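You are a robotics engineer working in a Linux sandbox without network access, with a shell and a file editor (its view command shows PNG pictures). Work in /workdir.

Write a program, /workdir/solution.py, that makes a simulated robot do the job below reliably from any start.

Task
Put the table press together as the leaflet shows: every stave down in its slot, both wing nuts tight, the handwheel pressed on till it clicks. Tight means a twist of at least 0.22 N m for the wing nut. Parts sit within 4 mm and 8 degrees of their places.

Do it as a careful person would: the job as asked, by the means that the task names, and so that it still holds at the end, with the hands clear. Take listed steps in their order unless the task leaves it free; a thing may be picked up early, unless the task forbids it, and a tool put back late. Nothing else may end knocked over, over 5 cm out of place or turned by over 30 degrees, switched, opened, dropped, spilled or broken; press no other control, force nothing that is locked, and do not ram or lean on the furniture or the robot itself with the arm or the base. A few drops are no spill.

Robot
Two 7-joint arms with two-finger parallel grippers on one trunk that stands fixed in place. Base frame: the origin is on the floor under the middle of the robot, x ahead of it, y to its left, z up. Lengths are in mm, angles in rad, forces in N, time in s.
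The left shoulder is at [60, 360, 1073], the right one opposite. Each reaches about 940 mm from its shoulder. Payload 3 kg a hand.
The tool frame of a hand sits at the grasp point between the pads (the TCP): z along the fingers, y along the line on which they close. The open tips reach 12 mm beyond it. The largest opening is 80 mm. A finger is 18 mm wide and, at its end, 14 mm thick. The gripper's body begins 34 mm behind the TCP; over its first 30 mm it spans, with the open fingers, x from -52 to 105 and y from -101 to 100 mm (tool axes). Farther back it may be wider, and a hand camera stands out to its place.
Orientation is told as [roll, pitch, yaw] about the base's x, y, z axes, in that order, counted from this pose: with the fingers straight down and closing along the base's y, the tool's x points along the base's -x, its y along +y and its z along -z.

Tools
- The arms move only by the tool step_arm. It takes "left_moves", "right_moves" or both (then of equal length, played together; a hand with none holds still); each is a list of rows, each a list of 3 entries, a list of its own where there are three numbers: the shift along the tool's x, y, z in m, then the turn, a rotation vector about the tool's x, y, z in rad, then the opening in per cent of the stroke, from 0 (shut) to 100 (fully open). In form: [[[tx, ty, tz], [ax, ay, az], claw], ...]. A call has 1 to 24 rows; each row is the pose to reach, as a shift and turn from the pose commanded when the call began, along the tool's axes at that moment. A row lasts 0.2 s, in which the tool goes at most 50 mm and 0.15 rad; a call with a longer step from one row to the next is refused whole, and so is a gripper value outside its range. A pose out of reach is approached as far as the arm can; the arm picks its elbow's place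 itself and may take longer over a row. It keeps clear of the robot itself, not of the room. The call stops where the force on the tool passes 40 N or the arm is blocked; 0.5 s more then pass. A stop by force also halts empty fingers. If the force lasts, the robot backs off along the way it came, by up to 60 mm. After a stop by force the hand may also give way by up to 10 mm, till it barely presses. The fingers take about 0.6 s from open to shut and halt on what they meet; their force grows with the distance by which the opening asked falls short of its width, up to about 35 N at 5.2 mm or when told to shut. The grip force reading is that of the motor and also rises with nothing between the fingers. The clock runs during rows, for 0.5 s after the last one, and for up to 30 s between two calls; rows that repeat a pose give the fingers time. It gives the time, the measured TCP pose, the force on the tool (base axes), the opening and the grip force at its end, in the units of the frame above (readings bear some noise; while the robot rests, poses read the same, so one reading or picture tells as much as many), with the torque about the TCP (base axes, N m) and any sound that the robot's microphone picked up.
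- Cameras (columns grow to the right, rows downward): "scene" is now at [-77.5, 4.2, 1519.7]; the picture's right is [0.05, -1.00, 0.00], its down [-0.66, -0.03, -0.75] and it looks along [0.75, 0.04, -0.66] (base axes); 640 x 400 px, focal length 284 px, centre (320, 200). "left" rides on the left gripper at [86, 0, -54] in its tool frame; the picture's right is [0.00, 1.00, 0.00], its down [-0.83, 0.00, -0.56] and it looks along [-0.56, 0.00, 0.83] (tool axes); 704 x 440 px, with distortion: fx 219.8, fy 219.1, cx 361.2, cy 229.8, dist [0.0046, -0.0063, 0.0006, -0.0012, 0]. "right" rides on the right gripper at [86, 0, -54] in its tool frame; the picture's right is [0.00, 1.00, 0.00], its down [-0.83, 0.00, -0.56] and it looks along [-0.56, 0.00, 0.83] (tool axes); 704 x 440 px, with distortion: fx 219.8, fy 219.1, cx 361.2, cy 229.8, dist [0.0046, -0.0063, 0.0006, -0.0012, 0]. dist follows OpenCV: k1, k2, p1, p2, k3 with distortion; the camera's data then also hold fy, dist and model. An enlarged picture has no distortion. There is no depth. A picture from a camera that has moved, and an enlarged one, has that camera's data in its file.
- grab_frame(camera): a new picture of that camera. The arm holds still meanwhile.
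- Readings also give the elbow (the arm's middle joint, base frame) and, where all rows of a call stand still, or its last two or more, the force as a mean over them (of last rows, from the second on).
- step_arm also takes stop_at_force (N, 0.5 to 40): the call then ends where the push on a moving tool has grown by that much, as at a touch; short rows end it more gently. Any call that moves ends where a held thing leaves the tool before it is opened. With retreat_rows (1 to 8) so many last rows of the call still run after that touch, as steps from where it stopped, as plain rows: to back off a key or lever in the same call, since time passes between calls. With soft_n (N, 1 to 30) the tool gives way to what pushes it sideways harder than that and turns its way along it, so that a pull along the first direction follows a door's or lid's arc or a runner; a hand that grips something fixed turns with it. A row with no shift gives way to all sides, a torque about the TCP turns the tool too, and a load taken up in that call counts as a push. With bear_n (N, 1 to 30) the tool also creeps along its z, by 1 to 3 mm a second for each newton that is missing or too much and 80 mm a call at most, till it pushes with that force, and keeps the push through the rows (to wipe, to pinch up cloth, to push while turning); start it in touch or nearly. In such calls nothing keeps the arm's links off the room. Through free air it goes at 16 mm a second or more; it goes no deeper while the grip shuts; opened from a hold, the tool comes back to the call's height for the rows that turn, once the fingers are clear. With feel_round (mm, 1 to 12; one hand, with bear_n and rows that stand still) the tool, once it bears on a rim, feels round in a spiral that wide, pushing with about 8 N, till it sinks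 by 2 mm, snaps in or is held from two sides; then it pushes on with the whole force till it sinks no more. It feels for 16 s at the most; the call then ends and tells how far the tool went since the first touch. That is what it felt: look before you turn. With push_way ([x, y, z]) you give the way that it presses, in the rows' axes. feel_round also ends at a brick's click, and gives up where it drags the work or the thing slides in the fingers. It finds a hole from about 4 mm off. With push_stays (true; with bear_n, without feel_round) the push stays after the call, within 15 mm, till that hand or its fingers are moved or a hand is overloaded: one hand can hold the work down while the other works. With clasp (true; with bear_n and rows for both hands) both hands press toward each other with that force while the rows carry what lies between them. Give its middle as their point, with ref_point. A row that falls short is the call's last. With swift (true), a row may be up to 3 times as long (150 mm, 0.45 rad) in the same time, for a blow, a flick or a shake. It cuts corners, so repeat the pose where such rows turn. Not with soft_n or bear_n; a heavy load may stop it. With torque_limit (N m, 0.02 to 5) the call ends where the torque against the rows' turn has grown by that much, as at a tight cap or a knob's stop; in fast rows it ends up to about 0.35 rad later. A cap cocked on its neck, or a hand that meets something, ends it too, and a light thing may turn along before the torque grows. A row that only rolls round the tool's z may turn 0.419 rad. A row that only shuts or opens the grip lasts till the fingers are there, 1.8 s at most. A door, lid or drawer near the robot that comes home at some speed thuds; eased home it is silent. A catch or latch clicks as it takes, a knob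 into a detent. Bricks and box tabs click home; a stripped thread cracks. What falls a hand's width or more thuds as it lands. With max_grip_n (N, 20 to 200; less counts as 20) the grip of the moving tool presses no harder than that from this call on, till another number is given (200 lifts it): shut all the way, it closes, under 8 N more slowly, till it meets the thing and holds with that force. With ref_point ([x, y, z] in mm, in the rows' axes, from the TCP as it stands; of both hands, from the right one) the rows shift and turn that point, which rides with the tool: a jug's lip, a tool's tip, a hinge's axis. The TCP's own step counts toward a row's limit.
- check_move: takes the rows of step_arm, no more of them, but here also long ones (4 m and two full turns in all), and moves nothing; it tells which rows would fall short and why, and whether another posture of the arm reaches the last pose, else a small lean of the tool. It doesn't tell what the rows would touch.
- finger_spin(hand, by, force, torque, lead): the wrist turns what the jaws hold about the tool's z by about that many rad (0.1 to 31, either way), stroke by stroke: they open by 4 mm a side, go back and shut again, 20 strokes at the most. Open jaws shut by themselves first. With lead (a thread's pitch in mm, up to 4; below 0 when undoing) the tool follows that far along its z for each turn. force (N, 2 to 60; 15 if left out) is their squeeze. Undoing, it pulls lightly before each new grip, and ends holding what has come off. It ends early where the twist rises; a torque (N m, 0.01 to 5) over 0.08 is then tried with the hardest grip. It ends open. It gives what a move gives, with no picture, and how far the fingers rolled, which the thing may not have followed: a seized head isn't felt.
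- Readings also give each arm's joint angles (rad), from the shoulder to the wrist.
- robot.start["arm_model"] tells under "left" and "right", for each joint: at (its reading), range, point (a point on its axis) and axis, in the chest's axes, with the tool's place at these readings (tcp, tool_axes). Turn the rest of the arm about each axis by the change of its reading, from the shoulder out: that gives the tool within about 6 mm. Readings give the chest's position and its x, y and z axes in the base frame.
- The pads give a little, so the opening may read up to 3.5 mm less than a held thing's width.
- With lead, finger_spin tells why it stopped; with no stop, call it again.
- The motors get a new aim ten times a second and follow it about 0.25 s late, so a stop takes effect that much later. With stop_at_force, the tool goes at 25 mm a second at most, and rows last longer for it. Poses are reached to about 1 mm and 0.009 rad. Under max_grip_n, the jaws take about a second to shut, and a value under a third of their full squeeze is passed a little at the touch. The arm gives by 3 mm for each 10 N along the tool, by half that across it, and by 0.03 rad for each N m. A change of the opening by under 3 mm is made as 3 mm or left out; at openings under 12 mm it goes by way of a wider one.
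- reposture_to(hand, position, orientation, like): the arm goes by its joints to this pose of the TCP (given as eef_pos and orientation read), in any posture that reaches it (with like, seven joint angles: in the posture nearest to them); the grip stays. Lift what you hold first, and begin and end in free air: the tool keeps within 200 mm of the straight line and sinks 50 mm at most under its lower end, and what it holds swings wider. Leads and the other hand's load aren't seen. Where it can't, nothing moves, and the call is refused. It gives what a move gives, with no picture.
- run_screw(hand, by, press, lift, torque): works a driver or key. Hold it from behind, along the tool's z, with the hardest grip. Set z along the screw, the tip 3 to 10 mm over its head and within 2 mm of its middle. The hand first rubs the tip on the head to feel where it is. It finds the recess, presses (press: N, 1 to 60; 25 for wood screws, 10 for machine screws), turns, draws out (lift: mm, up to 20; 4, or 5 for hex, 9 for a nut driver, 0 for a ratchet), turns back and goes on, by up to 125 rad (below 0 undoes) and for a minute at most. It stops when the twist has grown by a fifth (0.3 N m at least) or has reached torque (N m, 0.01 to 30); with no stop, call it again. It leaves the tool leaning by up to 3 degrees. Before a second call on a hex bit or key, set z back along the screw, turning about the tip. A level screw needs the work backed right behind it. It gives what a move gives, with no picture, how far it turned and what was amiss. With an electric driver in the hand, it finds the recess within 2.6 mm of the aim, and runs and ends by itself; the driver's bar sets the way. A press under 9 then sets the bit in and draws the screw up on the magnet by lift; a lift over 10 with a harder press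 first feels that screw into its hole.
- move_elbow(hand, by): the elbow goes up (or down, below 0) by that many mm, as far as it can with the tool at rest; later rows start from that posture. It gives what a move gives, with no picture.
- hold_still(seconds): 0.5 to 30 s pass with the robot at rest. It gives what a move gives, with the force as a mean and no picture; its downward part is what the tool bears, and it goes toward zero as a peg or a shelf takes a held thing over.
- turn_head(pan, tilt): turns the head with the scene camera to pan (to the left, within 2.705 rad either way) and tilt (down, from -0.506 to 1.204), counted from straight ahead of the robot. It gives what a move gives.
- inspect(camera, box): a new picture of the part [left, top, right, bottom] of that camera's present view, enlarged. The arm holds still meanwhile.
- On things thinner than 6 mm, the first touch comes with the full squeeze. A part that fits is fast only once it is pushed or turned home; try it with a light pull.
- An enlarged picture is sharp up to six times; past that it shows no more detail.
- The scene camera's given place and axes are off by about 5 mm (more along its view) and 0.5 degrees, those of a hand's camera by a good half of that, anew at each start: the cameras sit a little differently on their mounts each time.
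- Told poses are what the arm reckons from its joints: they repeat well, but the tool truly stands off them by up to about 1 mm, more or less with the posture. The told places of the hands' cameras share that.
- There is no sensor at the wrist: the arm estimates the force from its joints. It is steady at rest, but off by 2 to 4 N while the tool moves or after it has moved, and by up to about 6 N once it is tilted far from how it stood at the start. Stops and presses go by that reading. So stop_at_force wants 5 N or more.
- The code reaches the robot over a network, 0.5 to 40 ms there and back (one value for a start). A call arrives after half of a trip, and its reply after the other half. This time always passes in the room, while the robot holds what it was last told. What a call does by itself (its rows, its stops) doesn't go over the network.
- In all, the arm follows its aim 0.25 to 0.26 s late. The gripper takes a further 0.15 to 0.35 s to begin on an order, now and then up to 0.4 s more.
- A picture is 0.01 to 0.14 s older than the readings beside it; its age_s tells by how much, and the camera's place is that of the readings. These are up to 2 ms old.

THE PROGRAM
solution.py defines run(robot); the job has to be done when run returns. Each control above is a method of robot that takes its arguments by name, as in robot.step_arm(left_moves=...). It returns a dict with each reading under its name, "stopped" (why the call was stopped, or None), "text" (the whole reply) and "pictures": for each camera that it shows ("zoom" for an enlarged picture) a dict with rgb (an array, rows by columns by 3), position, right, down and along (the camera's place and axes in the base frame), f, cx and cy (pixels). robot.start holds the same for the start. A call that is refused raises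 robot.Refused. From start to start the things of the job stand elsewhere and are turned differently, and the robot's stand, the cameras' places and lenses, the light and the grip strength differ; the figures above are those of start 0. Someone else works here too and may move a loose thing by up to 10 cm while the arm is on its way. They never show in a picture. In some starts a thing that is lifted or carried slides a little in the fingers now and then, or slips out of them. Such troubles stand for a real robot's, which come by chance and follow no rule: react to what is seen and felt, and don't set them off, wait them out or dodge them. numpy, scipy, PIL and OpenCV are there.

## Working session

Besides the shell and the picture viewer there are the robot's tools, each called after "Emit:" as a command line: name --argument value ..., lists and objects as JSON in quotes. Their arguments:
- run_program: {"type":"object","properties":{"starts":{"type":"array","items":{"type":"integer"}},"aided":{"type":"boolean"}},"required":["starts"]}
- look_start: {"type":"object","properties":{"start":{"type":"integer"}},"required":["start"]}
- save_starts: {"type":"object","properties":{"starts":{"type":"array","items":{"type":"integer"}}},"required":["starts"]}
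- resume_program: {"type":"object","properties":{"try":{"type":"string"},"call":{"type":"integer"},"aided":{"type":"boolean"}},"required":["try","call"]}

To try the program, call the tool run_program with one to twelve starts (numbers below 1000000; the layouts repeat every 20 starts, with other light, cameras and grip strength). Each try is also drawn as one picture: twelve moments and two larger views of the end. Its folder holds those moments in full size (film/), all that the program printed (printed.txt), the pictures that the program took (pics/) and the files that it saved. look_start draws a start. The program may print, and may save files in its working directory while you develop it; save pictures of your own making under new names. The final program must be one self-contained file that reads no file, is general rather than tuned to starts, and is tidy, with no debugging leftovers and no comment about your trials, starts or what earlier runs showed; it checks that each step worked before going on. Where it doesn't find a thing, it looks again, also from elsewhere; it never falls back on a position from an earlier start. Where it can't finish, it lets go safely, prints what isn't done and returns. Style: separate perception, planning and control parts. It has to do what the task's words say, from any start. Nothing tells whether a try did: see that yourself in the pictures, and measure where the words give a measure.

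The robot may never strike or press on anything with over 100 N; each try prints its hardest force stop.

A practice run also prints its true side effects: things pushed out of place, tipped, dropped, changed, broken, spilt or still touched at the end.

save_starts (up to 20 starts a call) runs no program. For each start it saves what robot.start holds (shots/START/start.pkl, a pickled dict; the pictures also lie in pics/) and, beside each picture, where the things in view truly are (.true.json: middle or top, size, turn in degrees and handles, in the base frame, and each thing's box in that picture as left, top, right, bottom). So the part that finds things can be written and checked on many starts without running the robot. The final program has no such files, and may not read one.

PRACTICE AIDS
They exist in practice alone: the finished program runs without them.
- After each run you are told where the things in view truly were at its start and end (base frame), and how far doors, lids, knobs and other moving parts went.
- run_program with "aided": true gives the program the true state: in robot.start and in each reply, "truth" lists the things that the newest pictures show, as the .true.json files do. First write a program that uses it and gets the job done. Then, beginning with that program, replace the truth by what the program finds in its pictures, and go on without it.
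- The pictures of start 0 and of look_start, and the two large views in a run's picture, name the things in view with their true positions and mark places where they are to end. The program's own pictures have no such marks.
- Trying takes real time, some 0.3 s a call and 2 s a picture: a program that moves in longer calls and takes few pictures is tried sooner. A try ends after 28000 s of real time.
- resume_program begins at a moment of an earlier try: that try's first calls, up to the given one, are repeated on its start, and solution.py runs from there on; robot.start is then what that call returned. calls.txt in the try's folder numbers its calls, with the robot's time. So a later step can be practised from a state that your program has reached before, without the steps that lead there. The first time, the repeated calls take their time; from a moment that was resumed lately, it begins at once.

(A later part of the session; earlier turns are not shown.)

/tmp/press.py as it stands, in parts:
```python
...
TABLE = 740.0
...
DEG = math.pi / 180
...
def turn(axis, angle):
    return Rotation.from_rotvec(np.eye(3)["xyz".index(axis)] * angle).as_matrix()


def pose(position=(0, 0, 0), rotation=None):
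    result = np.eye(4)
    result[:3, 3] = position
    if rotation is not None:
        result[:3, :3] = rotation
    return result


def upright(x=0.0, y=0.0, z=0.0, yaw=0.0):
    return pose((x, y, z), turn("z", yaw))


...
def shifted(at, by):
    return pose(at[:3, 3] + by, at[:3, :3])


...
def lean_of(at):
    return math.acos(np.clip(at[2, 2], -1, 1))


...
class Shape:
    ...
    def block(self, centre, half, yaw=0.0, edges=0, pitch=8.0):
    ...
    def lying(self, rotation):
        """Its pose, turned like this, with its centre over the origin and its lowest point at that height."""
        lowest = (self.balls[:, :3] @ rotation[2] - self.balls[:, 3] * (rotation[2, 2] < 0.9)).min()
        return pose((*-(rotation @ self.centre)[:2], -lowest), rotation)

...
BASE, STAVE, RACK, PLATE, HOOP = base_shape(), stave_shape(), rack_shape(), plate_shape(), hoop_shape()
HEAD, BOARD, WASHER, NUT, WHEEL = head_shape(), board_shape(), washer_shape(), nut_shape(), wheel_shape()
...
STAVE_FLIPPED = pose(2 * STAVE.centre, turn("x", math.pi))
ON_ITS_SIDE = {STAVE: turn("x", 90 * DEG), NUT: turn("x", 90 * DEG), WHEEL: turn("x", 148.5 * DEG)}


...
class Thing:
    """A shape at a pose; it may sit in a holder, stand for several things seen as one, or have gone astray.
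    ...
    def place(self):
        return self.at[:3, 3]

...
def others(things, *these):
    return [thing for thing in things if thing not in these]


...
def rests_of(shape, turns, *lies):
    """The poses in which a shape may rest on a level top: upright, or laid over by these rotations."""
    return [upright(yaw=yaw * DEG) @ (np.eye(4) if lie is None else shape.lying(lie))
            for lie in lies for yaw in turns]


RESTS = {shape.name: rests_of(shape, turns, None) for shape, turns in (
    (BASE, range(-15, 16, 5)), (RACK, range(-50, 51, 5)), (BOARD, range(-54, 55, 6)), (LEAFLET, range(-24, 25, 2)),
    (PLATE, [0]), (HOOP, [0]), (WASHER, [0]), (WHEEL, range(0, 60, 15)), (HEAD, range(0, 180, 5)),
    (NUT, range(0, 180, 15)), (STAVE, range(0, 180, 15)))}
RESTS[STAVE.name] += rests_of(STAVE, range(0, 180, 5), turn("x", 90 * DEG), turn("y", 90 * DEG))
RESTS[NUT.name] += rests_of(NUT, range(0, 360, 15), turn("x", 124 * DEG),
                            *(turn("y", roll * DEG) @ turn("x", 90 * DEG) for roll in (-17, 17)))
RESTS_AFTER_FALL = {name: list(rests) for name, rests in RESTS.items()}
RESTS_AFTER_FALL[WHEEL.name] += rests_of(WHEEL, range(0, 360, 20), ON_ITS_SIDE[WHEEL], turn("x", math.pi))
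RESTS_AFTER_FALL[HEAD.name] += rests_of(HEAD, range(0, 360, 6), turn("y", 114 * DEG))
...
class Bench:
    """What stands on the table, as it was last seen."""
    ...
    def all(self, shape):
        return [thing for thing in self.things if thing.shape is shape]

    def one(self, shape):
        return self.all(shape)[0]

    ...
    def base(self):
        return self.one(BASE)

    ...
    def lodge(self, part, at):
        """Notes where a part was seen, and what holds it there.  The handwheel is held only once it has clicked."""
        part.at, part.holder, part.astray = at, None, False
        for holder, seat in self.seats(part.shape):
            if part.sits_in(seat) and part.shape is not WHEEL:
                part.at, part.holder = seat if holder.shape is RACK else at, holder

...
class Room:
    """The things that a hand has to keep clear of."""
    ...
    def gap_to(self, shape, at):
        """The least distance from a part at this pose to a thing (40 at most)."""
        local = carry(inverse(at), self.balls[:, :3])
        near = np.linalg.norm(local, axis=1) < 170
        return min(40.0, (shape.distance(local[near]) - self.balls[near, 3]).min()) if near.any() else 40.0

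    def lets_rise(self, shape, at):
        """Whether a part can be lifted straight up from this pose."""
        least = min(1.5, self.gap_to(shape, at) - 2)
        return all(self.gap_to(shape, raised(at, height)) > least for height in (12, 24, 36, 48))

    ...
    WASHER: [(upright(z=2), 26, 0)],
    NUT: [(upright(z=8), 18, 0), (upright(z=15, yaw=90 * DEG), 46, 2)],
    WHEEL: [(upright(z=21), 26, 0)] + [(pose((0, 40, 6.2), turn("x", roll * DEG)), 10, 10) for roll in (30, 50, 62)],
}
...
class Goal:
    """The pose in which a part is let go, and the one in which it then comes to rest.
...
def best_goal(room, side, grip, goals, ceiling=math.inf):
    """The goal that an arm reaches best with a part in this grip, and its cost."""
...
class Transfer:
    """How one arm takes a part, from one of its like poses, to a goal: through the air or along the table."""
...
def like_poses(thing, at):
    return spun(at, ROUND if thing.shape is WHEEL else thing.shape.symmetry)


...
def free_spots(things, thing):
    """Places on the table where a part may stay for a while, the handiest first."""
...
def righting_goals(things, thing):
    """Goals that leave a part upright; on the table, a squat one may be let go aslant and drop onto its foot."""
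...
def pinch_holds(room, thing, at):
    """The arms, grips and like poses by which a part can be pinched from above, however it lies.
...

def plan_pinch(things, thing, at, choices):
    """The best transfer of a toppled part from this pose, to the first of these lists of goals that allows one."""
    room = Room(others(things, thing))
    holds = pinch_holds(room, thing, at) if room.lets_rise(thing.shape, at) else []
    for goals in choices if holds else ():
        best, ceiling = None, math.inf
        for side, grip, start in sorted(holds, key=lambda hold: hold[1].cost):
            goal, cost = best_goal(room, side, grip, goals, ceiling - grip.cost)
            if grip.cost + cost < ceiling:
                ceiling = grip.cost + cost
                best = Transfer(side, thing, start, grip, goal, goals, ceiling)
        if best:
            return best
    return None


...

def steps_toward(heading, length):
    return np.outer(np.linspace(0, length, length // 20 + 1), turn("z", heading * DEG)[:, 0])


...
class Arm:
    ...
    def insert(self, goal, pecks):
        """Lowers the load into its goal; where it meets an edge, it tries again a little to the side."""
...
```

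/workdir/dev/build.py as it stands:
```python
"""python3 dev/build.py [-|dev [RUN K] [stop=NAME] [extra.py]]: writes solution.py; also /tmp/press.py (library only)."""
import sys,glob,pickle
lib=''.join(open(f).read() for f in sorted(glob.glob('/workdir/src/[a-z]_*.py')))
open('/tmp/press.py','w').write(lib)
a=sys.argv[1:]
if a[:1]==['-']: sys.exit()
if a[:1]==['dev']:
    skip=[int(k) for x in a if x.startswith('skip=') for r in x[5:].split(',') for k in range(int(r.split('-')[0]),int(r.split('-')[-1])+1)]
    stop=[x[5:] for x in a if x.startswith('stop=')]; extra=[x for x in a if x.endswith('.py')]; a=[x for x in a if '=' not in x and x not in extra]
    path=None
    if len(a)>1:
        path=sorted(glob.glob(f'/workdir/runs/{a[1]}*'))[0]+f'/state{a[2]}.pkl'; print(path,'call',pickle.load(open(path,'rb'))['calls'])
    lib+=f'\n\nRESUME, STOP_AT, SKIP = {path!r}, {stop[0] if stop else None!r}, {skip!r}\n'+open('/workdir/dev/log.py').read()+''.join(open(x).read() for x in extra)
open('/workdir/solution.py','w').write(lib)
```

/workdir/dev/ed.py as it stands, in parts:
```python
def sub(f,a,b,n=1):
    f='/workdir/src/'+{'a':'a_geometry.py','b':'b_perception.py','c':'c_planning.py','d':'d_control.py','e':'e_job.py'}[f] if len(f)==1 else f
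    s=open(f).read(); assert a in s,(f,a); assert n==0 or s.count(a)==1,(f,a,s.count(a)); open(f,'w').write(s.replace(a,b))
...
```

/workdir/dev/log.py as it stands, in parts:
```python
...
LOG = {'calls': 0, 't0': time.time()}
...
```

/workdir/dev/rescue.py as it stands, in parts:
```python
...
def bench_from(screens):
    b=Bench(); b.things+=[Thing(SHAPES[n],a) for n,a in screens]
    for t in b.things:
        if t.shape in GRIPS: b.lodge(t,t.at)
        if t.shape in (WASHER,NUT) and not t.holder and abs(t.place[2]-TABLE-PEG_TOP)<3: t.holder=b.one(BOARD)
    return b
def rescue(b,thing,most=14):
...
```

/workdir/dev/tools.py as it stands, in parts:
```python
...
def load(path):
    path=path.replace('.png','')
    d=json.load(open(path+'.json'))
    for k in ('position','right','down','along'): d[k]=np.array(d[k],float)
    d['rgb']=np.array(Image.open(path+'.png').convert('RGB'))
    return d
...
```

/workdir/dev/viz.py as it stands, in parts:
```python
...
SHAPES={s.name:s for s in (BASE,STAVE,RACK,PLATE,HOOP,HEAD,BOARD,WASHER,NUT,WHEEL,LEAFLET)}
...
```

```bash
cd /workdir && python3 - <<'EOF'
import cv2, numpy as np
ims=[]
for k in (564,578,582,707,748,758,761,891,897):
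    im=cv2.imread(f'runs/046_start122/pics/{k}_zoom.png')[::-1,::-1].copy(); im=cv2.resize(im,(440,275),interpolation=cv2.INTER_AREA); cv2.putText(im,str(k),(4,20),0,0.6,(0,255,255),2); ims.append(im)
cv2.imwrite('/tmp/e1.png',np.vstack([np.hstack(ims[i:i+3]) for i in (0,3,6)]))
EOF
grep -n -i "^NUT\|def nut\|wing" -A5 src/a_geometry.py | sed -n 1,40p; sed -n 432,500p src/a_geometry.py; cat dev/rescue.py | head -50
```

```text
346:def nut_shape():
347:    """The wings lie along x."""
348:    shape = Shape("wing nut", 2)
349-    for radius, z, count in ((9, 12, 20), (9, 0, 20), (5.1, 12, 16)):
350-        shape.circle((0, 0, z), radius, count)
351-    shape.line((0, 0, 0), (0, 0, 12), 4, rod=9)
352-    shape.barrel(0, 0, 9, 0, 12)
353:    wing = np.array([[9, 2.9], [16.8, 6.2], [23.1, 14.6], [21.3, 22.6], [14.8, 22.6], [9, 13]])
354-    for side in (-1, 1):
355-        for y in (-1.7, 1.7):
356:            corners = np.c_[side * wing[:, 0], np.full(len(wing), y), wing[:, 1]]
357-            for a, b in zip(corners, corners[1:]):
358-                shape.line(a, b, 3)
359-        shape.block((side * 14, 0, 11), (5, 1.7, 4), pitch=0)
360-        shape.block((side * 18, 0, 17.5), (3.5, 1.7, 5), pitch=5)
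361-    return shape
--
427:    *((f"the {side} wing nut", NUT, upright(0, y, BEAM_TOP + WASHER_HEIGHT)) for side, y in SIDES),
428-    ("the handwheel", WHEEL, upright(z=POST_SHOULDER - BEAM_LOW + SPINDLE_TOP - WHEEL_SOCKET)),
429-]
430-
431-
432-@dataclass(eq=False)
--
458:        """Whether it is down in a seat; a wing nut may be anywhere on its thread."""
459-        offset, play = (self.at - seat)[:3, 3], THREAD_LENGTH + 4 if self.shape is NUT else 3.2
460-        return np.hypot(*offset[:2]) < 4 and abs(offset[2]) < play and not self.toppled
461-
462-    def balls(self):
463-        return np.c_[carry(self.at, self.shape.balls[:, :3]), self.shape.balls[:, 3]]
@dataclass(eq=False)
class Thing:
    """A shape at a pose; it may sit in a holder, stand for several things seen as one, or have gone astray.

    Its misses are the arms and tool poses with which a transfer of it has failed.
    """
    shape: Shape
    at: np.ndarray
    holder: "Thing" = None
    includes: tuple = ()
    astray: bool = False
    misses: list = field(default_factory=list)

    @property
    def place(self):
        return self.at[:3, 3]

    @property
    def centre(self):
        return carry(self.at, self.shape.centre)

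    @property
    def toppled(self):
        return lean_of(self.at) > 6 * DEG

    def sits_in(self, seat):
        """Whether it is down in a seat; a wing nut may be anywhere on its thread."""
        offset, play = (self.at - seat)[:3, 3], THREAD_LENGTH + 4 if self.shape is NUT else 3.2
        return np.hypot(*offset[:2]) < 4 and abs(offset[2]) < play and not self.toppled

    def balls(self):
        return np.c_[carry(self.at, self.shape.balls[:, :3]), self.shape.balls[:, 3]]

    def surroundings(self, margin):
        points = carry(self.at, self.shape.edges[:, :3])
        return np.vstack([points + step for step in np.vstack([np.eye(3), -np.eye(3)]) * margin])


def others(things, *these):
    return [thing for thing in things if thing not in these]


@lru_cache(maxsize=None)
def hand_shape(opening):
    """The gripper with the arm's last link, in the tool's frame."""
    boxes = [
        ((-20, -102, -52), (20, 102, -34)),         # the body, in three tiers
        ((-25, -104, -72), (25, 104, -52)),
        ((-32, -104, -102), (32, 104, -72)),
        ((-52, -17, -82), (-19, 17, -40)),          # the box on its back
        ((20, -6, -100), (80, 6, -66)),             # the camera's stalk
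        ((76, -13, -84), (107, 13, -48)),           # the camera
        ((-40, -105, -148), (40, 105, -102)),       # cable and handle
        ((-45, -45, -255), (45, 45, -102)),         # the last link
    ]
    for x, inner, outer, back, front in ((9, 0, 14, -8, 12), (9.5, 6, 21, -16, -8), (10.5, 13, 25, -34, -16)):
        near, far = opening / 2 + inner, opening / 2 + outer
        boxes += [((-x, near, back), (x, far, front)), ((-x, -far, back), (x, -near, front))]
    shape = Shape("hand")
    for low, high in np.array(boxes, float):
        shape.block((low + high) / 2, (high - low) / 2, pitch=500)
    return shape


@lru_cache(maxsize=None)
def fingers_shape(opening):
    shape = Shape("fingers")
    shape.solids = hand_shape(opening).solids[-6:] + (0, 0, 0, 1, 1, 1, 0, 0)
    return shape
"""python3 dev/rescue.py i n: plans the recorded drop cases offline"""
import sys; sys.path.insert(0,'/workdir/dev')
from viz import *
import press
def bench_from(screens):
    b=Bench(); b.things+=[Thing(SHAPES[n],a) for n,a in screens]
    for t in b.things:
        if t.shape in GRIPS: b.lodge(t,t.at)
        if t.shape in (WASHER,NUT) and not t.holder and abs(t.place[2]-TABLE-PEG_TOP)<3: t.holder=b.one(BOARD)
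    return b
def rescue(b,thing,most=14):
    out=[]
    for k in range(most):
        steps=[s for s in STEPS if s[1] is thing.shape and not b.seated(*s[1:])]
        goals=goals_for(thing.shape,b.base,steps[0][2]); t0=time.time()
        t=plan_next(b.things,[thing],goals)
        if not t: return out+[f'NONE({time.time()-t0:.0f}s)']
        who='SELF' if t.thing is thing else (t.thing.holder.shape.name if t.thing.holder else 'loose ')+t.thing.shape.name[:2]
        how=(('wipe' if t.grip.cost>=45 else 'push') if not t.grip.width else 'drag')+str((t.goal.at-t.start)[:2,3].round()) if t.dragged else '>'+(t.goal.holder.shape.name if t.goal.holder else 'table')
        out.append(f'{who}{how}:{t.cost:.0f}({time.time()-t0:.0f}s)')
        b.lodge(t.thing,t.goal.rest)
        if thing.holder or (t.thing is thing and not thing.toppled and not t.dragged): return out
    return out+['LONG']
if __name__=='__main__':
    C=pickle.load(open('/workdir/dev/plancases.pkl','rb'))
    for f,name,at,screens in (C[int(sys.argv[1])::int(sys.argv[2])] if sys.argv[1].isdigit() else [c for c in C if any(a in c[0] for a in sys.argv[1:])]):
        b=bench_from(screens); thing=Thing(SHAPES[name],at); b.things.append(thing); b.lodge(thing,at)
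        print(f,name,(thing.centre-b.base.place).round(),f'lean{lean_of(thing.at)/DEG:.0f} in{len(b.held_by(b.base))}',*rescue(b,thing),flush=True)
```

View /tmp/e1.png

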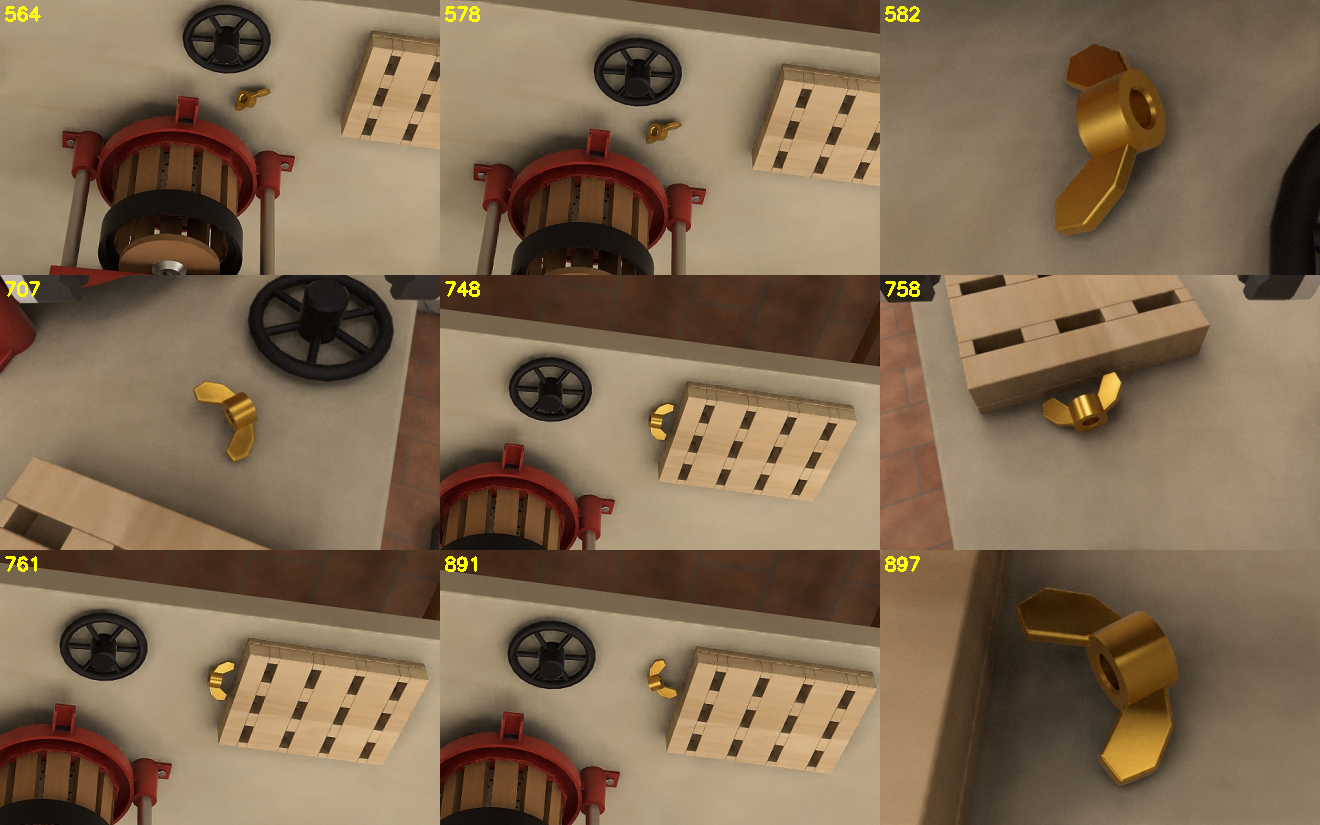

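```bash
cd /workdir && python3 dev/build.py - && cat > /tmp/n1.py <<'EOF'
import sys; sys.path.insert(0,'/workdir/dev')
from rescue import *
d=pickle.load(open('/workdir/runs/046_start122/fallen662.pkl','rb'))
b=bench_from(d['screens'])
at=pose((630.4,155.6,748.6),Rotation.from_euler('xyz',(90,17,140.7),degrees=True).as_matrix())
nut=Thing(NUT,at); b.things.append(nut)
for t in b.things:
    if t.shape not in (STAVE,): print(t.shape.name,t.place.round())
room=Room(others(b.things,nut)); t0=time.time()
print('rise',room.lets_rise(NUT,at))
holds=pinch_holds(room,nut,at); print(len(holds),time.time()-t0)
for side,g,start in holds:
    tool=start@g.tool; print(side,g.width,g.opening,round(g.cost),tool[:3,2].round(2),(g.tool[:3,2]).round(2))
spots=free_spots(b.things,nut); print([s[:2,3].round().tolist() for s in spots])
R=righting_goals(b.things,nut); t0=time.time()
print(plan_pinch(b.things,nut,at,[R]),time.time()-t0)
for spot in spots[:5]:
    print(spot[:2,3].round(),[ (yaw,bool(plan_pinch(b.things,nut,spot@upright(yaw=yaw*DEG)@NUT.lying(ON_ITS_SIDE[NUT]),[R]))) for yaw in range(0,360,45)],time.time()-t0)
EOF
python3 /tmp/n1.py; grep -hE "shut w= 4[0-9]" runs/*/printed.txt | awk '{print $4}' | sort | uniq -c
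```

```text
base [790.  51. 740.]
rack [646. 318. 740.]
board [ 658. -222.  739.]
washer [790. 153. 940.]
washer [790. -52. 939.]
wing nut [ 696. -251.  759.]
hoop [790.  51. 860.]
handwheel [608.  81. 740.]
strainer plate [790.  50. 783.]
press head [790.  50. 897.]
leaflet [1044.  133.  740.]
wing nut [630. 156. 749.]
rise True
4 0.09583806991577148
left 46 53 76 [ 0.37  0.45 -0.81] [ 0.24 -0.77  0.59]
left 46 53 75 [ 0.29  0.35 -0.89] [ 0.26 -0.85  0.45]
right 46 53 79 [ 0.37  0.45 -0.81] [ 0.24 -0.77  0.59]
right 46 53 77 [ 0.29  0.35 -0.89] [ 0.26 -0.85  0.45]
[[616.0, -60.0], [676.0, -79.0], [815.0, 281.0], [816.0, -179.0], [814.0, 361.0], [816.0, -259.0]]
None 0.11574268341064453
[616. -60.] [(0, True), (45, True), (90, True), (135, True), (180, True), (225, True), (270, True), (315, True)] 12.333606958389282
[676. -79.] [(0, True), (45, False), (90, False), (135, False), (180, False), (225, False), (270, True), (315, True)] 17.608388423919678
[815. 281.] [(0, True), (45, False), (90, True), (135, True), (180, True), (225, True), (270, True), (315, True)] 22.09131693840027
[ 816. -179.] [(0, True), (45, True), (90, True), (135, False), (180, True), (225, True), (270, True), (315, True)] 25.054585695266724
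[814. 361.] [(0, True), (45, False), (90, True), (135, True), (180, True), (225, True), (270, True), (315, True)] 31.6365008354187
      1 42.6
      1 42.8
      1 44.9
```

```bash
cd /workdir && grep -n "ON_ITS_SIDE\|plan_pinch" src/*.py | cut -c1-170; cp /tmp/press.py /tmp/press_old.py; head -20 dev/viz.py; python3 - <<'EOF'
import sys; sys.path.insert(0,'dev')
from ed import *
sub('a', """ON_ITS_SIDE = {STAVE: turn("x", 90 * DEG), NUT: turn("x", 90 * DEG), WHEEL: turn("x", 148.5 * DEG)}
""", """ON_ITS_SIDE = {STAVE: [turn("x", 90 * DEG)], WHEEL: [turn("x", 148.5 * DEG)],
               NUT: [turn("y", roll * DEG) @ turn("x", 90 * DEG) for roll in (-17, 17, 0)]}
""")
sub('b', """RESTS[NUT.name] += rests_of(NUT, range(0, 360, 15), turn("x", 124 * DEG),
                            *(turn("y", roll * DEG) @ turn("x", 90 * DEG) for roll in (-17, 17)))
""", """RESTS[NUT.name] += rests_of(NUT, range(0, 360, 15), turn("x", 124 * DEG), *ON_ITS_SIDE[NUT][:2])
""")
sub('b', "range(0, 360, 20), ON_ITS_SIDE[WHEEL], turn", "range(0, 360, 20), *ON_ITS_SIDE[WHEEL], turn")
sub('c', """    NUT: [(upright(z=8), 18, 0), (upright(z=15, yaw=90 * DEG), 46, 2)],
""", """    NUT: [(upright(z=8), 18, 0), (upright(z=15, yaw=90 * DEG), 45, 2), (pose((0, 0, 6), turn("x", 90 * DEG)), 12.5, 0)],
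""")
block('c', "def plan_pinch(", "def steps_toward(", '''def pinch_transfers(things, thing, at, choices):
    """Transfers of a toppled part from this pose: the best one for each of these lists of goals that allows one."""
    room = Room(others(things, thing))
    holds = pinch_holds(room, thing, at) if room.lets_rise(thing.shape, at) else []
    for goals in choices if holds else ():
        best, ceiling = None, math.inf
        for side, grip, start in sorted(holds, key=lambda hold: hold[1].cost):
            goal, cost = best_goal(room, side, grip, goals, ceiling - grip.cost)
            if grip.cost + cost < ceiling:
                ceiling = grip.cost + cost
                best = Transfer(side, thing, start, grip, goal, goals, ceiling)
        if best:
            yield best


def plan_pinch(things, thing, at, choices):
    return next(pinch_transfers(things, thing, at, choices), None)


def plan_rescue(things, thing, goals):
    """The next transfer for a toppled part: to its goal, onto its foot, or to where it lies more handily."""
    righting = righting_goals(things, thing)
    best = plan_pinch(things, thing, thing.at, [righting] if thing.shape is NUT else [goals, righting])
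    if best or thing.shape not in ON_ITS_SIDE:
        return best
    flat = [[Goal(at, at) for at in like_poses(thing, spot @ upright(yaw=yaw * DEG) @ thing.shape.lying(lie))]
            for spot, lie, yaw in product(free_spots(things, thing)[:5], ON_ITS_SIDE[thing.shape], range(0, 360, 45))]
    return next((relay for relay in pinch_transfers(things, thing, thing.at, flat)
                 if plan_pinch(things, thing, relay.goal.rest, [righting])), None)


''')
EOF
python3 dev/build.py -; awk 'length>120' src/*.py; grep -n "^def steps_toward" src/c_planning.py
cat > /tmp/mc.py <<'EOF'
import sys; sys.path.insert(0,'/workdir/dev')
if sys.argv[1]=='old':
    import importlib.util as u; s=u.spec_from_file_location('press','/tmp/press_old.py'); m=u.module_from_spec(s); sys.modules['press']=m; s.loader.exec_module(m)
from rescue import *
import glob
rng=np.random.default_rng(int(sys.argv[2])); fs=sorted(glob.glob('/workdir/runs/040_start*/state17.pkl'))
for k in range(int(sys.argv[3])):
    f=fs[rng.integers(len(fs))]; d=pickle.load(open(f,'rb')); b=Bench(); T=b.things
    T+=[Thing(SHAPES[n],at) for n,at,_ in d['things']]
    for t,(_,_,h) in zip(T,d['things']): t.holder=None if h is None else T[h]
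    nut=b.all(NUT)[0]; a,z=nut.place.copy(),b.base.place+(0,rng.choice([-102,102]),0); room=Room(others(T,nut))
    while True:
        p=a+(z-a)*rng.random()+rng.normal(size=3)*60; p[2]=TABLE
        at=shifted(upright(yaw=rng.random()*6.283)@RESTS[NUT.name][12+24*rng.integers(3)],p)
        if room.gap_to(NUT,at)>0 and p[0]>room.front+25 and np.linalg.norm((p-b.base.place)[:2])>95: break
    nut.holder=None; nut.at=at
    print(k,f[-15:-12],(nut.centre-b.base.place).round(),f'lean{lean_of(at)/DEG:.0f}',*rescue(b,nut,7),flush=True)
EOF
(timeout 560 python3 /tmp/mc.py old 1 30 > /tmp/mc_old.txt 2>&1 &) ; timeout 560 python3 /tmp/mc.py new 1 30 > /tmp/mc_new.txt 2>&1; sleep 2; cat /tmp/mc_old.txt; echo; cat /tmp/mc_new.txt
```

```text
src/a_geometry.py:408:ON_ITS_SIDE = {STAVE: turn("x", 90 * DEG), NUT: turn("x", 90 * DEG), WHEEL: turn("x", 148.5 * DEG)}
src/b_perception.py:317:RESTS_AFTER_FALL[WHEEL.name] += rests_of(WHEEL, range(0, 360, 20), ON_ITS_SIDE[WHEEL], turn("x", math.pi))
src/c_planning.py:501:def plan_pinch(things, thing, at, choices):
src/c_planning.py:520:    best = plan_pinch(things, thing, thing.at, [righting] if thing.shape is NUT else [goals, righting])
src/c_planning.py:521:    if best or thing.shape not in ON_ITS_SIDE:
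src/c_planning.py:523:    flat = [spot @ upright(yaw=yaw * DEG) @ thing.shape.lying(ON_ITS_SIDE[thing.shape])
src/c_planning.py:526:             for at in flat if plan_pinch(things, thing, at, [righting]))
src/c_planning.py:527:    return plan_pinch(things, thing, thing.at, handy)
src/c_planning.py:553:            return room.gap_to(thing.shape, at) > 12 and plan_pinch(things, thing, at, [righting_goals(things, thing)])
src/c_planning.py:623:    return plan_drag(things, parts[0], goals) or plan_pinch(things, parts[0], parts[0].at, [
import sys; sys.path.insert(0,'/tmp'); sys.path.insert(0,'/workdir/dev')
from press import *
from tools import load
from PIL import Image
import time
np.set_printoptions(precision=2,suppress=True,linewidth=170)
def overlay(view,pairs,rot=True):
    im=np.clip(view.image,0,255).astype('u1').copy()
    for thing,at in pairs:
        p,w=view.edges_of(thing,at)
        if len(p)==0: continue
        u=view.project(p); al=unit(view.project(p+w)-u)
        off,st=view.nearest_edges(u,al,3)
        for q,o,s in zip(u,off,st):
            cv2.circle(im,(int(q[0]*16),int(q[1]*16)),18,(0,255,0) if s>1 and abs(o)<1.2 else (0,128,255),-1,cv2.LINE_AA,4)
    return im[::-1,::-1] if rot else im
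def sheet(ims,out='/tmp/a.png',cols=2,s=1):
    ims=[cv2.resize(i,None,fx=s,fy=s,interpolation=cv2.INTER_AREA) for i in ims]
    h=max(i.shape[0] for i in ims); w=max(i.shape[1] for i in ims)
    W=np.zeros((h*((len(ims)+cols-1)//cols),w*cols,3),'u1')
532:def steps_toward(heading, length):
0 126 [ -39. -218.    9.] lean90 SELF>table:46(2s)
1 125 [ -49. -188.   10.] lean124 loose ha>table:9(16s) SELF>table:32(2s) SELF>table:27(1s)
2 129 [ -92. -432.    9.] lean90 SELFpush[-87. -50.]:30(101s) SELF>table:45(2s)
3 130 [ -18. -204.    9.] lean90 SELFpush[-87.  50.]:6(3s) SELFdrag[-40.   0.]:48(45s) SELF>table:52(2s)
4 129 [-123. -276.   10.] lean124 SELF>table:33(3s) SELF>table:27(2s)
5 127 [  16. -253.   10.] lean124 SELF>table:28(13s) SELF>table:66(1s)
6 124 [  41. -152.    9.] lean90 SELF>table:82(1s)
7 130 [  25. -152.    9.] lean90 SELFpush[-87.  50.]:21(3s) SELF>table:44(2s)
8 124 [ -40. -148.    9.] lean90 SELFpush[-87. -50.]:14(3s) SELF>table:47(5s)
9 122 [-114. -172.    9.] lean90 SELF>table:44(4s)
10 129 [   2. -210.   10.] lean124 SELF>table:25(4s) SELF>table:37(2s)
11 129 [  -9. -308.    9.] lean90 SELF>table:50(1s)
12 128 [ -50. -230.   10.] lean124 SELF>table:22(3s) SELF>table:37(2s)
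13 122 [ -83. -112.    9.] lean90 SELF>table:70(1s)

0 126 [ -39. -218.    9.] lean90 SELF>table:43(2s)
1 125 [ -49. -188.   10.] lean124 loose ha>table:9(10s) SELF>table:34(3s) SELF>table:30(2s)
2 129 [ -92. -432.    9.] lean90 SELF>table:85(5s) SELF>table:44(4s)
3 130 [ -18. -204.    9.] lean90 SELF>table:64(6s) SELF>table:44(6s)
4 129 [-123. -276.   10.] lean124 SELF>table:33(3s) SELF>table:27(3s)
5 127 [  16. -253.   10.] lean124 SELF>table:24(2s) SELF>table:65(1s)
6 124 [  41. -152.    9.] lean90 SELF>table:73(1s)
7 130 [  25. -152.    9.] lean90 SELFpush[-43. -25.]:21(4s) SELF>table:49(2s)
8 124 [ -40. -148.    9.] lean90 SELF>table:28(17s) SELF>table:53(6s)
9 122 [-114. -172.    9.] lean90 SELF>table:43(5s)
10 129 [   2. -210.   10.] lean124 SELF>table:26(6s) SELF>table:36(3s)
11 129 [  -9. -308.    9.] lean90 SELF>table:50(2s)
12 128 [ -50. -230.   10.] lean124 SELF>table:21(8s) SELF>table:35(3s)
13 122 [ -83. -112.    9.] lean90 SELF>table:64(1s)
14 125 [ -50. -139.   10.] lean124 SELFpush[  0. -50.]:10(4s) loose ha>table:9(10s) SELF>table:28(3s) SELF>table:31(2s)
15 121 [ -38. -178.    9.] lean90 SELF>table:29(11s) SELF>table:52(5s)
16 126 [ -99. -153.   10.] lean124 SELFpush[-50.  87.]:5(3s) SELFpush[-25.  43.]:5(3s) SELF>table:39(5s) SELF>table:31(3s)
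17 129 [ -31. -214.    9.] lean90 SELF>table:27(5s) SELF>table:45(4s)
18 135 [-168. -141.    9.] lean90 SELF>table:45(5s)
19 127 [ -86. -119.    9.] lean90 SELF>table:90(5s) SELF>table:54(2s)
20 126 [ -60. -128.    9.] lean90 SELF>table:20(11s) SELF>table:43(5s)
21 121 [-168. -184.   10.] lean124 SELF>table:25(4s) SELF>table:38(3s)
22 124 [ -46. -264.   10.] lean124 SELF>table:28(4s) SELF>table:37(3s)
23 129 [  51. -363.   10.] lean124 SELF>table:26(6s) SELF>table:36(3s)
24 125 [ -60. -196.    9.] lean90 SELF>table:43(3s) SELF>table:47(1s)
25 125 [ -31. -164.    9.] lean90 SELF>table:53(1s)
26 121 [  -2. -190.   10.] lean124 SELFpush[-100.    0.]:9(26s) SELF>table:27(4s) SELF>table:37(3s)
27 126 [ -38. -169.    9.] lean90 SELF>table:26(5s) SELF>table:54(4s)
28 122 [  -1. -177.   10.] lean124 SELF>table:24(4s) SELF>table:29(4s)
29 127 [-159. -238.   10.] lean124 SELFpush[  0. 100.]:26(3s) SELF>table:23(3s) SELF>table:42(2s)
```

```bash
cd /workdir && cat dev/refind.py; sed -n '1p;183,187p' runs/046_start122/calls.txt; grep -E "^66[0-3] " runs/046_start122/calls.txt; ls runs/046_start122/*.pkl | tr '\n' ' '
```

```text
# development only: resumes at a recorded drop case, chosen by the clock
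import glob
def run(robot):
    job = Job(robot)
    for f, name, at, screens in pickle.load(open('/workdir/dev/plancases.pkl', 'rb')):
        run_, call = {'106a': ('031_start106', 825), '106b': ('031_start106', 869)}.get(f) or (f.split('/')[0], int(f.split('fallen')[1]))
        clock = float(open(f'/workdir/runs/{run_}/calls.txt').read().split('\n')[call - 1].split()[1])
        if abs(clock - robot.start['clock']) < 0.3: break
    else: print('no case', robot.start['clock']); return
    d = pickle.load(open(sorted(glob.glob(f'/workdir/runs/{run_}/state*.pkl'))[0], 'rb')); d['things'] = []; d['tight'] = []; d['calls'] = call
    restore(job, d); b = job.bench
    for a in job.body.arms.values(): a.aim, a.opening = a.tool, a.width
    b.things += [Thing(SHAPES[n], a) for n, a in screens]
    for t in b.things:
        if t.shape in GRIPS: b.lodge(t, t.at)
        if t.shape in (WASHER, NUT) and not t.holder and abs(t.place[2] - TABLE - PEG_TOP) < 3: t.holder = b.one(BOARD)
        if t.shape is NUT and t.holder is b.base: job.tight.append(t)
    thing = Thing(SHAPES[name], at); b.things.append(thing); b.lodge(thing, at); say('CASE', f)
    try:
        for _ in range(8):
            if thing.holder is not b.base: job.persist(job.advance, job.scout.take_stock)
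    except (SystemExit, Setback) as e: say('FAILED', e)
    say(f"end clock={LOG.get('clock')} real={time.time()-LOG['t0']:.0f}")
MAX_REAL = 1500
1 1.0 s step_arm
183 305.6 s step_arm
184 306.7 s step_arm
185 309.0 s step_arm
186 309.9 s step_arm
187 310.8 s step_arm
660 1151.4 s check_move
661 1154.9 s step_arm
662 1154.9 s inspect
663 1186.8 s reposture_to
runs/046_start122/fallen516.pkl runs/046_start122/fallen529.pkl runs/046_start122/fallen557.pkl runs/046_start122/fallen570.pkl runs/046_start122/fallen603.pkl runs/046_start122/fallen616.pkl runs/046_start122/fallen649.pkl runs/046_start122/fallen662.pkl runs/046_start122/fallen692.pkl runs/046_start122/fallen705.pkl runs/046_start122/fallen734.pkl runs/046_start122/fallen747.pkl runs/046_start122/fallen776.pkl runs/046_start122/fallen789.pkl runs/046_start122/fallen818.pkl runs/046_start122/fallen831.pkl runs/046_start122/fallen860.pkl runs/046_start122/fallen873.pkl runs/046_start122/state17.pkl 
```

```bash
cd /workdir && cat > /tmp/case.py <<'EOF'

_restore = restore
def restore(job, d):
    _restore(job, d); LOG['calls'] = 662
    for a in job.body.arms.values(): a.aim, a.opening = a.tool, a.width
    nut = min(job.bench.all(NUT), key=lambda t: np.linalg.norm(t.place[:2] - (690.9, -186.5)))
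    job.bench.lodge(nut, pose((630.4, 155.6, 748.6), Rotation.from_euler('xyz', (90, 17, 140.7), degrees=True).as_matrix()))
MAX_REAL = 900
EOF
python3 dev/build.py dev 040_start122 17 stop=right /tmp/case.py
```

```text
/workdir/runs/040_start122/state17.pkl call 477
```

Emit:
resume_program --try "046_start122" --call 662

```text
start 122: the program ran to its end; ended at 1675 s after 244 calls; force stops 0; side effects: none; picture: runs/047_start122/film.png
truly, at the start (base frame, mm): strainer plate middle [768.0, 515.0, 754.0], turned 134.0 degrees; hoop middle [893.0, 301.0, 755.0], turned -143.0 degrees; press head middle [846.0, -248.0, 797.0], turned -93.0 degrees; stave middle [602.0, 388.0, 798.0], turned -92.0 degrees; stave middle [601.0, 342.0, 798.0], turned -92.0 degrees; stave middle [600.0, 296.0, 798.0], turned -92.0 degrees; stave middle [599.0, 250.0, 798.0], turned -92.0 degrees; stave middle [648.0, 387.0, 798.0], turned -92.0 degrees; stave middle [647.0, 341.0, 798.0], turned -92.0 degrees; stave middle [646.0, 295.0, 798.0], turned -92.0 degrees; stave middle [645.0, 249.0, 798.0], turned -92.0 degrees; stave middle [694.0, 385.0, 798.0], turned -92.0 degrees; stave middle [693.0, 339.0, 798.0], turned -92.0 degrees; stave middle [692.0, 293.0, 798.0], turned -92.0 degrees; stave middle [691.0, 247.0, 798.0], turned -92.0 degrees; washer middle [621.0, -192.0, 762.0], turned -86.0 degrees
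truly, at the end (base frame, mm): strainer plate middle [790.0, 49.0, 797.0], turned 104.0 degrees; hoop middle [793.0, 48.0, 877.0], turned -158.0 degrees; press head middle [790.0, 50.0, 955.0], turned -90.0 degrees; stave middle [729.0, 50.0, 825.0], turned -180.0 degrees; stave middle [790.0, 112.0, 825.0], turned -90.0 degrees; stave middle [790.0, -13.0, 825.0], turned -90.0 degrees; stave middle [822.0, 104.0, 825.0], turned -120.0 degrees; stave middle [737.0, 19.0, 825.0], turned -150.0 degrees; stave middle [737.0, 80.0, 825.0], turned -30.0 degrees; stave middle [821.0, -4.0, 825.0], turned -60.0 degrees; stave middle [844.0, 81.0, 825.0], turned -150.0 degrees; stave middle [759.0, -4.0, 825.0], turned 60.0 degrees; stave middle [760.0, 102.0, 825.0], turned 120.0 degrees; stave middle [844.0, 19.0, 825.0], turned 150.0 degrees; stave middle [853.0, 50.0, 825.0], turned 180.0 degrees; washer middle [790.0, 151.0, 942.0], turned -135.0 degrees
.....................................................................................................................................................................................................................................................................................................................................................................................................................................................................................................................................................................................................................................................................................................................................................................................................................................................................................................................................................................................................................................................................................................................................................................................................................................................................................................................................................................................................................................................................................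..............................................................................................................................................................................................................................................................................................................................................................................................................................................................................................................................................................................................................................................................................................................................................................................................................................................................................................................................................................................................................................................................................................................
```

```bash
cd /workdir && grep -E "ROUTE|DROP|SETBACK|fallen|plan|Not done|Stopped|end clock|STOP|shut|held|sink" runs/047_start122/printed.txt | cut -c1-170 | head -60
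```

```text
[662] plan left wing nut at [630.4 155.6] h6 tilt 90 lean 0 cost 27 RELAY w12.5 [615.5 -51.9 748.6]r[ -90.    17.  -179.8] 9s
[670]   shut w= 15.8 F [ 0.4 -0.6  3.3]
[671] SETBACK the fingers missed the wing nut
[691]   fallen wing nut [633.5 150.6 748.6]r[ 90.  -17.  145.3] s=0.71 n=343 views=4 77s 
[704]   fallen wing nut [633.3 150.4 748.6]r[ 90.  -17.  144.9] s=0.80 n=334 views=4 15s 
[704] plan left wing nut at [633.3 150.4] h6 tilt 90 lean 0 cost 25 RELAY w12.5 [615.5 -51.9 748.6]r[ -90.    17.  -179.8] 8s
[712]   shut w= 13.4 F [ 0.4 -0.3  2.2]
[718]   held wing nut d[-1.   0.   0.1]r[ -0.4  -1.5 -12.9] s=0.93 n=37 
[721]   held wing nut d[-0.4  0.3  0. ]r[ 0.1  0.1 -0.1] s=0.94 n=37 
[724]   sink True 
[727] plan right wing nut at [615.5 -51.9] h15 tilt 72 lean 0 cost 51 RELAY w45 [612.4 -59.6 743.7]r[24.   0.  90.2] 5s
[738]   shut w= 43.0 F [ 0.2 -2.  -1.7]
[743]   held wing nut d[-0.3 -0.3  2.8]r[2.2 0.6 0.7] s=0.87 n=95 
[746] SETBACK the wing nut slipped out of the fingers
[771]   fallen wing nut [621.8 -66.8 748.6]r[ 90.  -17.  106.2] s=0.65 n=340 views=4 58s 
[787]   fallen wing nut [622.  -66.1 748.6]r[ 90.  -17.  105.9] s=0.77 n=337 views=4 14s 
[787] plan right wing nut at [622.  -66.1] h6 tilt 90 lean 0 cost 19 RELAY w12.5 [615.5 -51.9 748.6]r[ -90.    17.  -179.8] 11s
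[795]   shut w= 11.3 F [-1.  -0.7 -1.8]
[801]   held wing nut d[-1.   1.5 -0.4]r[  0.1  -1.1 -11. ] s=0.89 n=43 
[804]   held wing nut d[-0.7 -0.3 -0.2]r[-0.3  0.2 -0.1] s=0.87 n=44 
[807]   sink True 
[810] plan right wing nut at [615.5 -51.9] h15 tilt 45 lean 0 cost 55 RELAY w45 [615.5 -62.7 743.7]r[-24.    0.    0.2] 5s
[821]   shut w= 43.0 F [ 1.5 -2.9 -2.8]
[827]   held wing nut d[ 0.8 -0.1  1.4]r[-0.6  0.  -0.4] s=0.88 n=77 
[830]   sink True 
[833] plan left wing nut at [615.5 -59.5] h14 tilt 0 lean 0 cost 12 0s
[840] plan left wing nut at [615.8 -65.2] h14 tilt 0 lean 0 cost 12 1s
[847]   shut w= 17.0 F [ 1.3 -0.2  1.1]
[852]   held wing nut d[ 0.   0.7 -0.2]r[ 0.3 -0.3  8.5] s=0.89 n=72 
[856]   held wing nut d[ 0.1 -1.3 -0.2]r[-0.2  0.1  1.2] s=0.94 n=72 
[859]   held wing nut d[-0.   0.1 -0.1]r[-0.1 -0.  -0. ] s=0.93 n=71 
[862]   sink True [-0.1  0.   0.2]
[906] TIME/STOP
[906] end clock=1675.1 real=914 cpu=226 {'plan': 41, 'route': 2, 'match': 56, 'fallen': 164, 'posture': 1}
```

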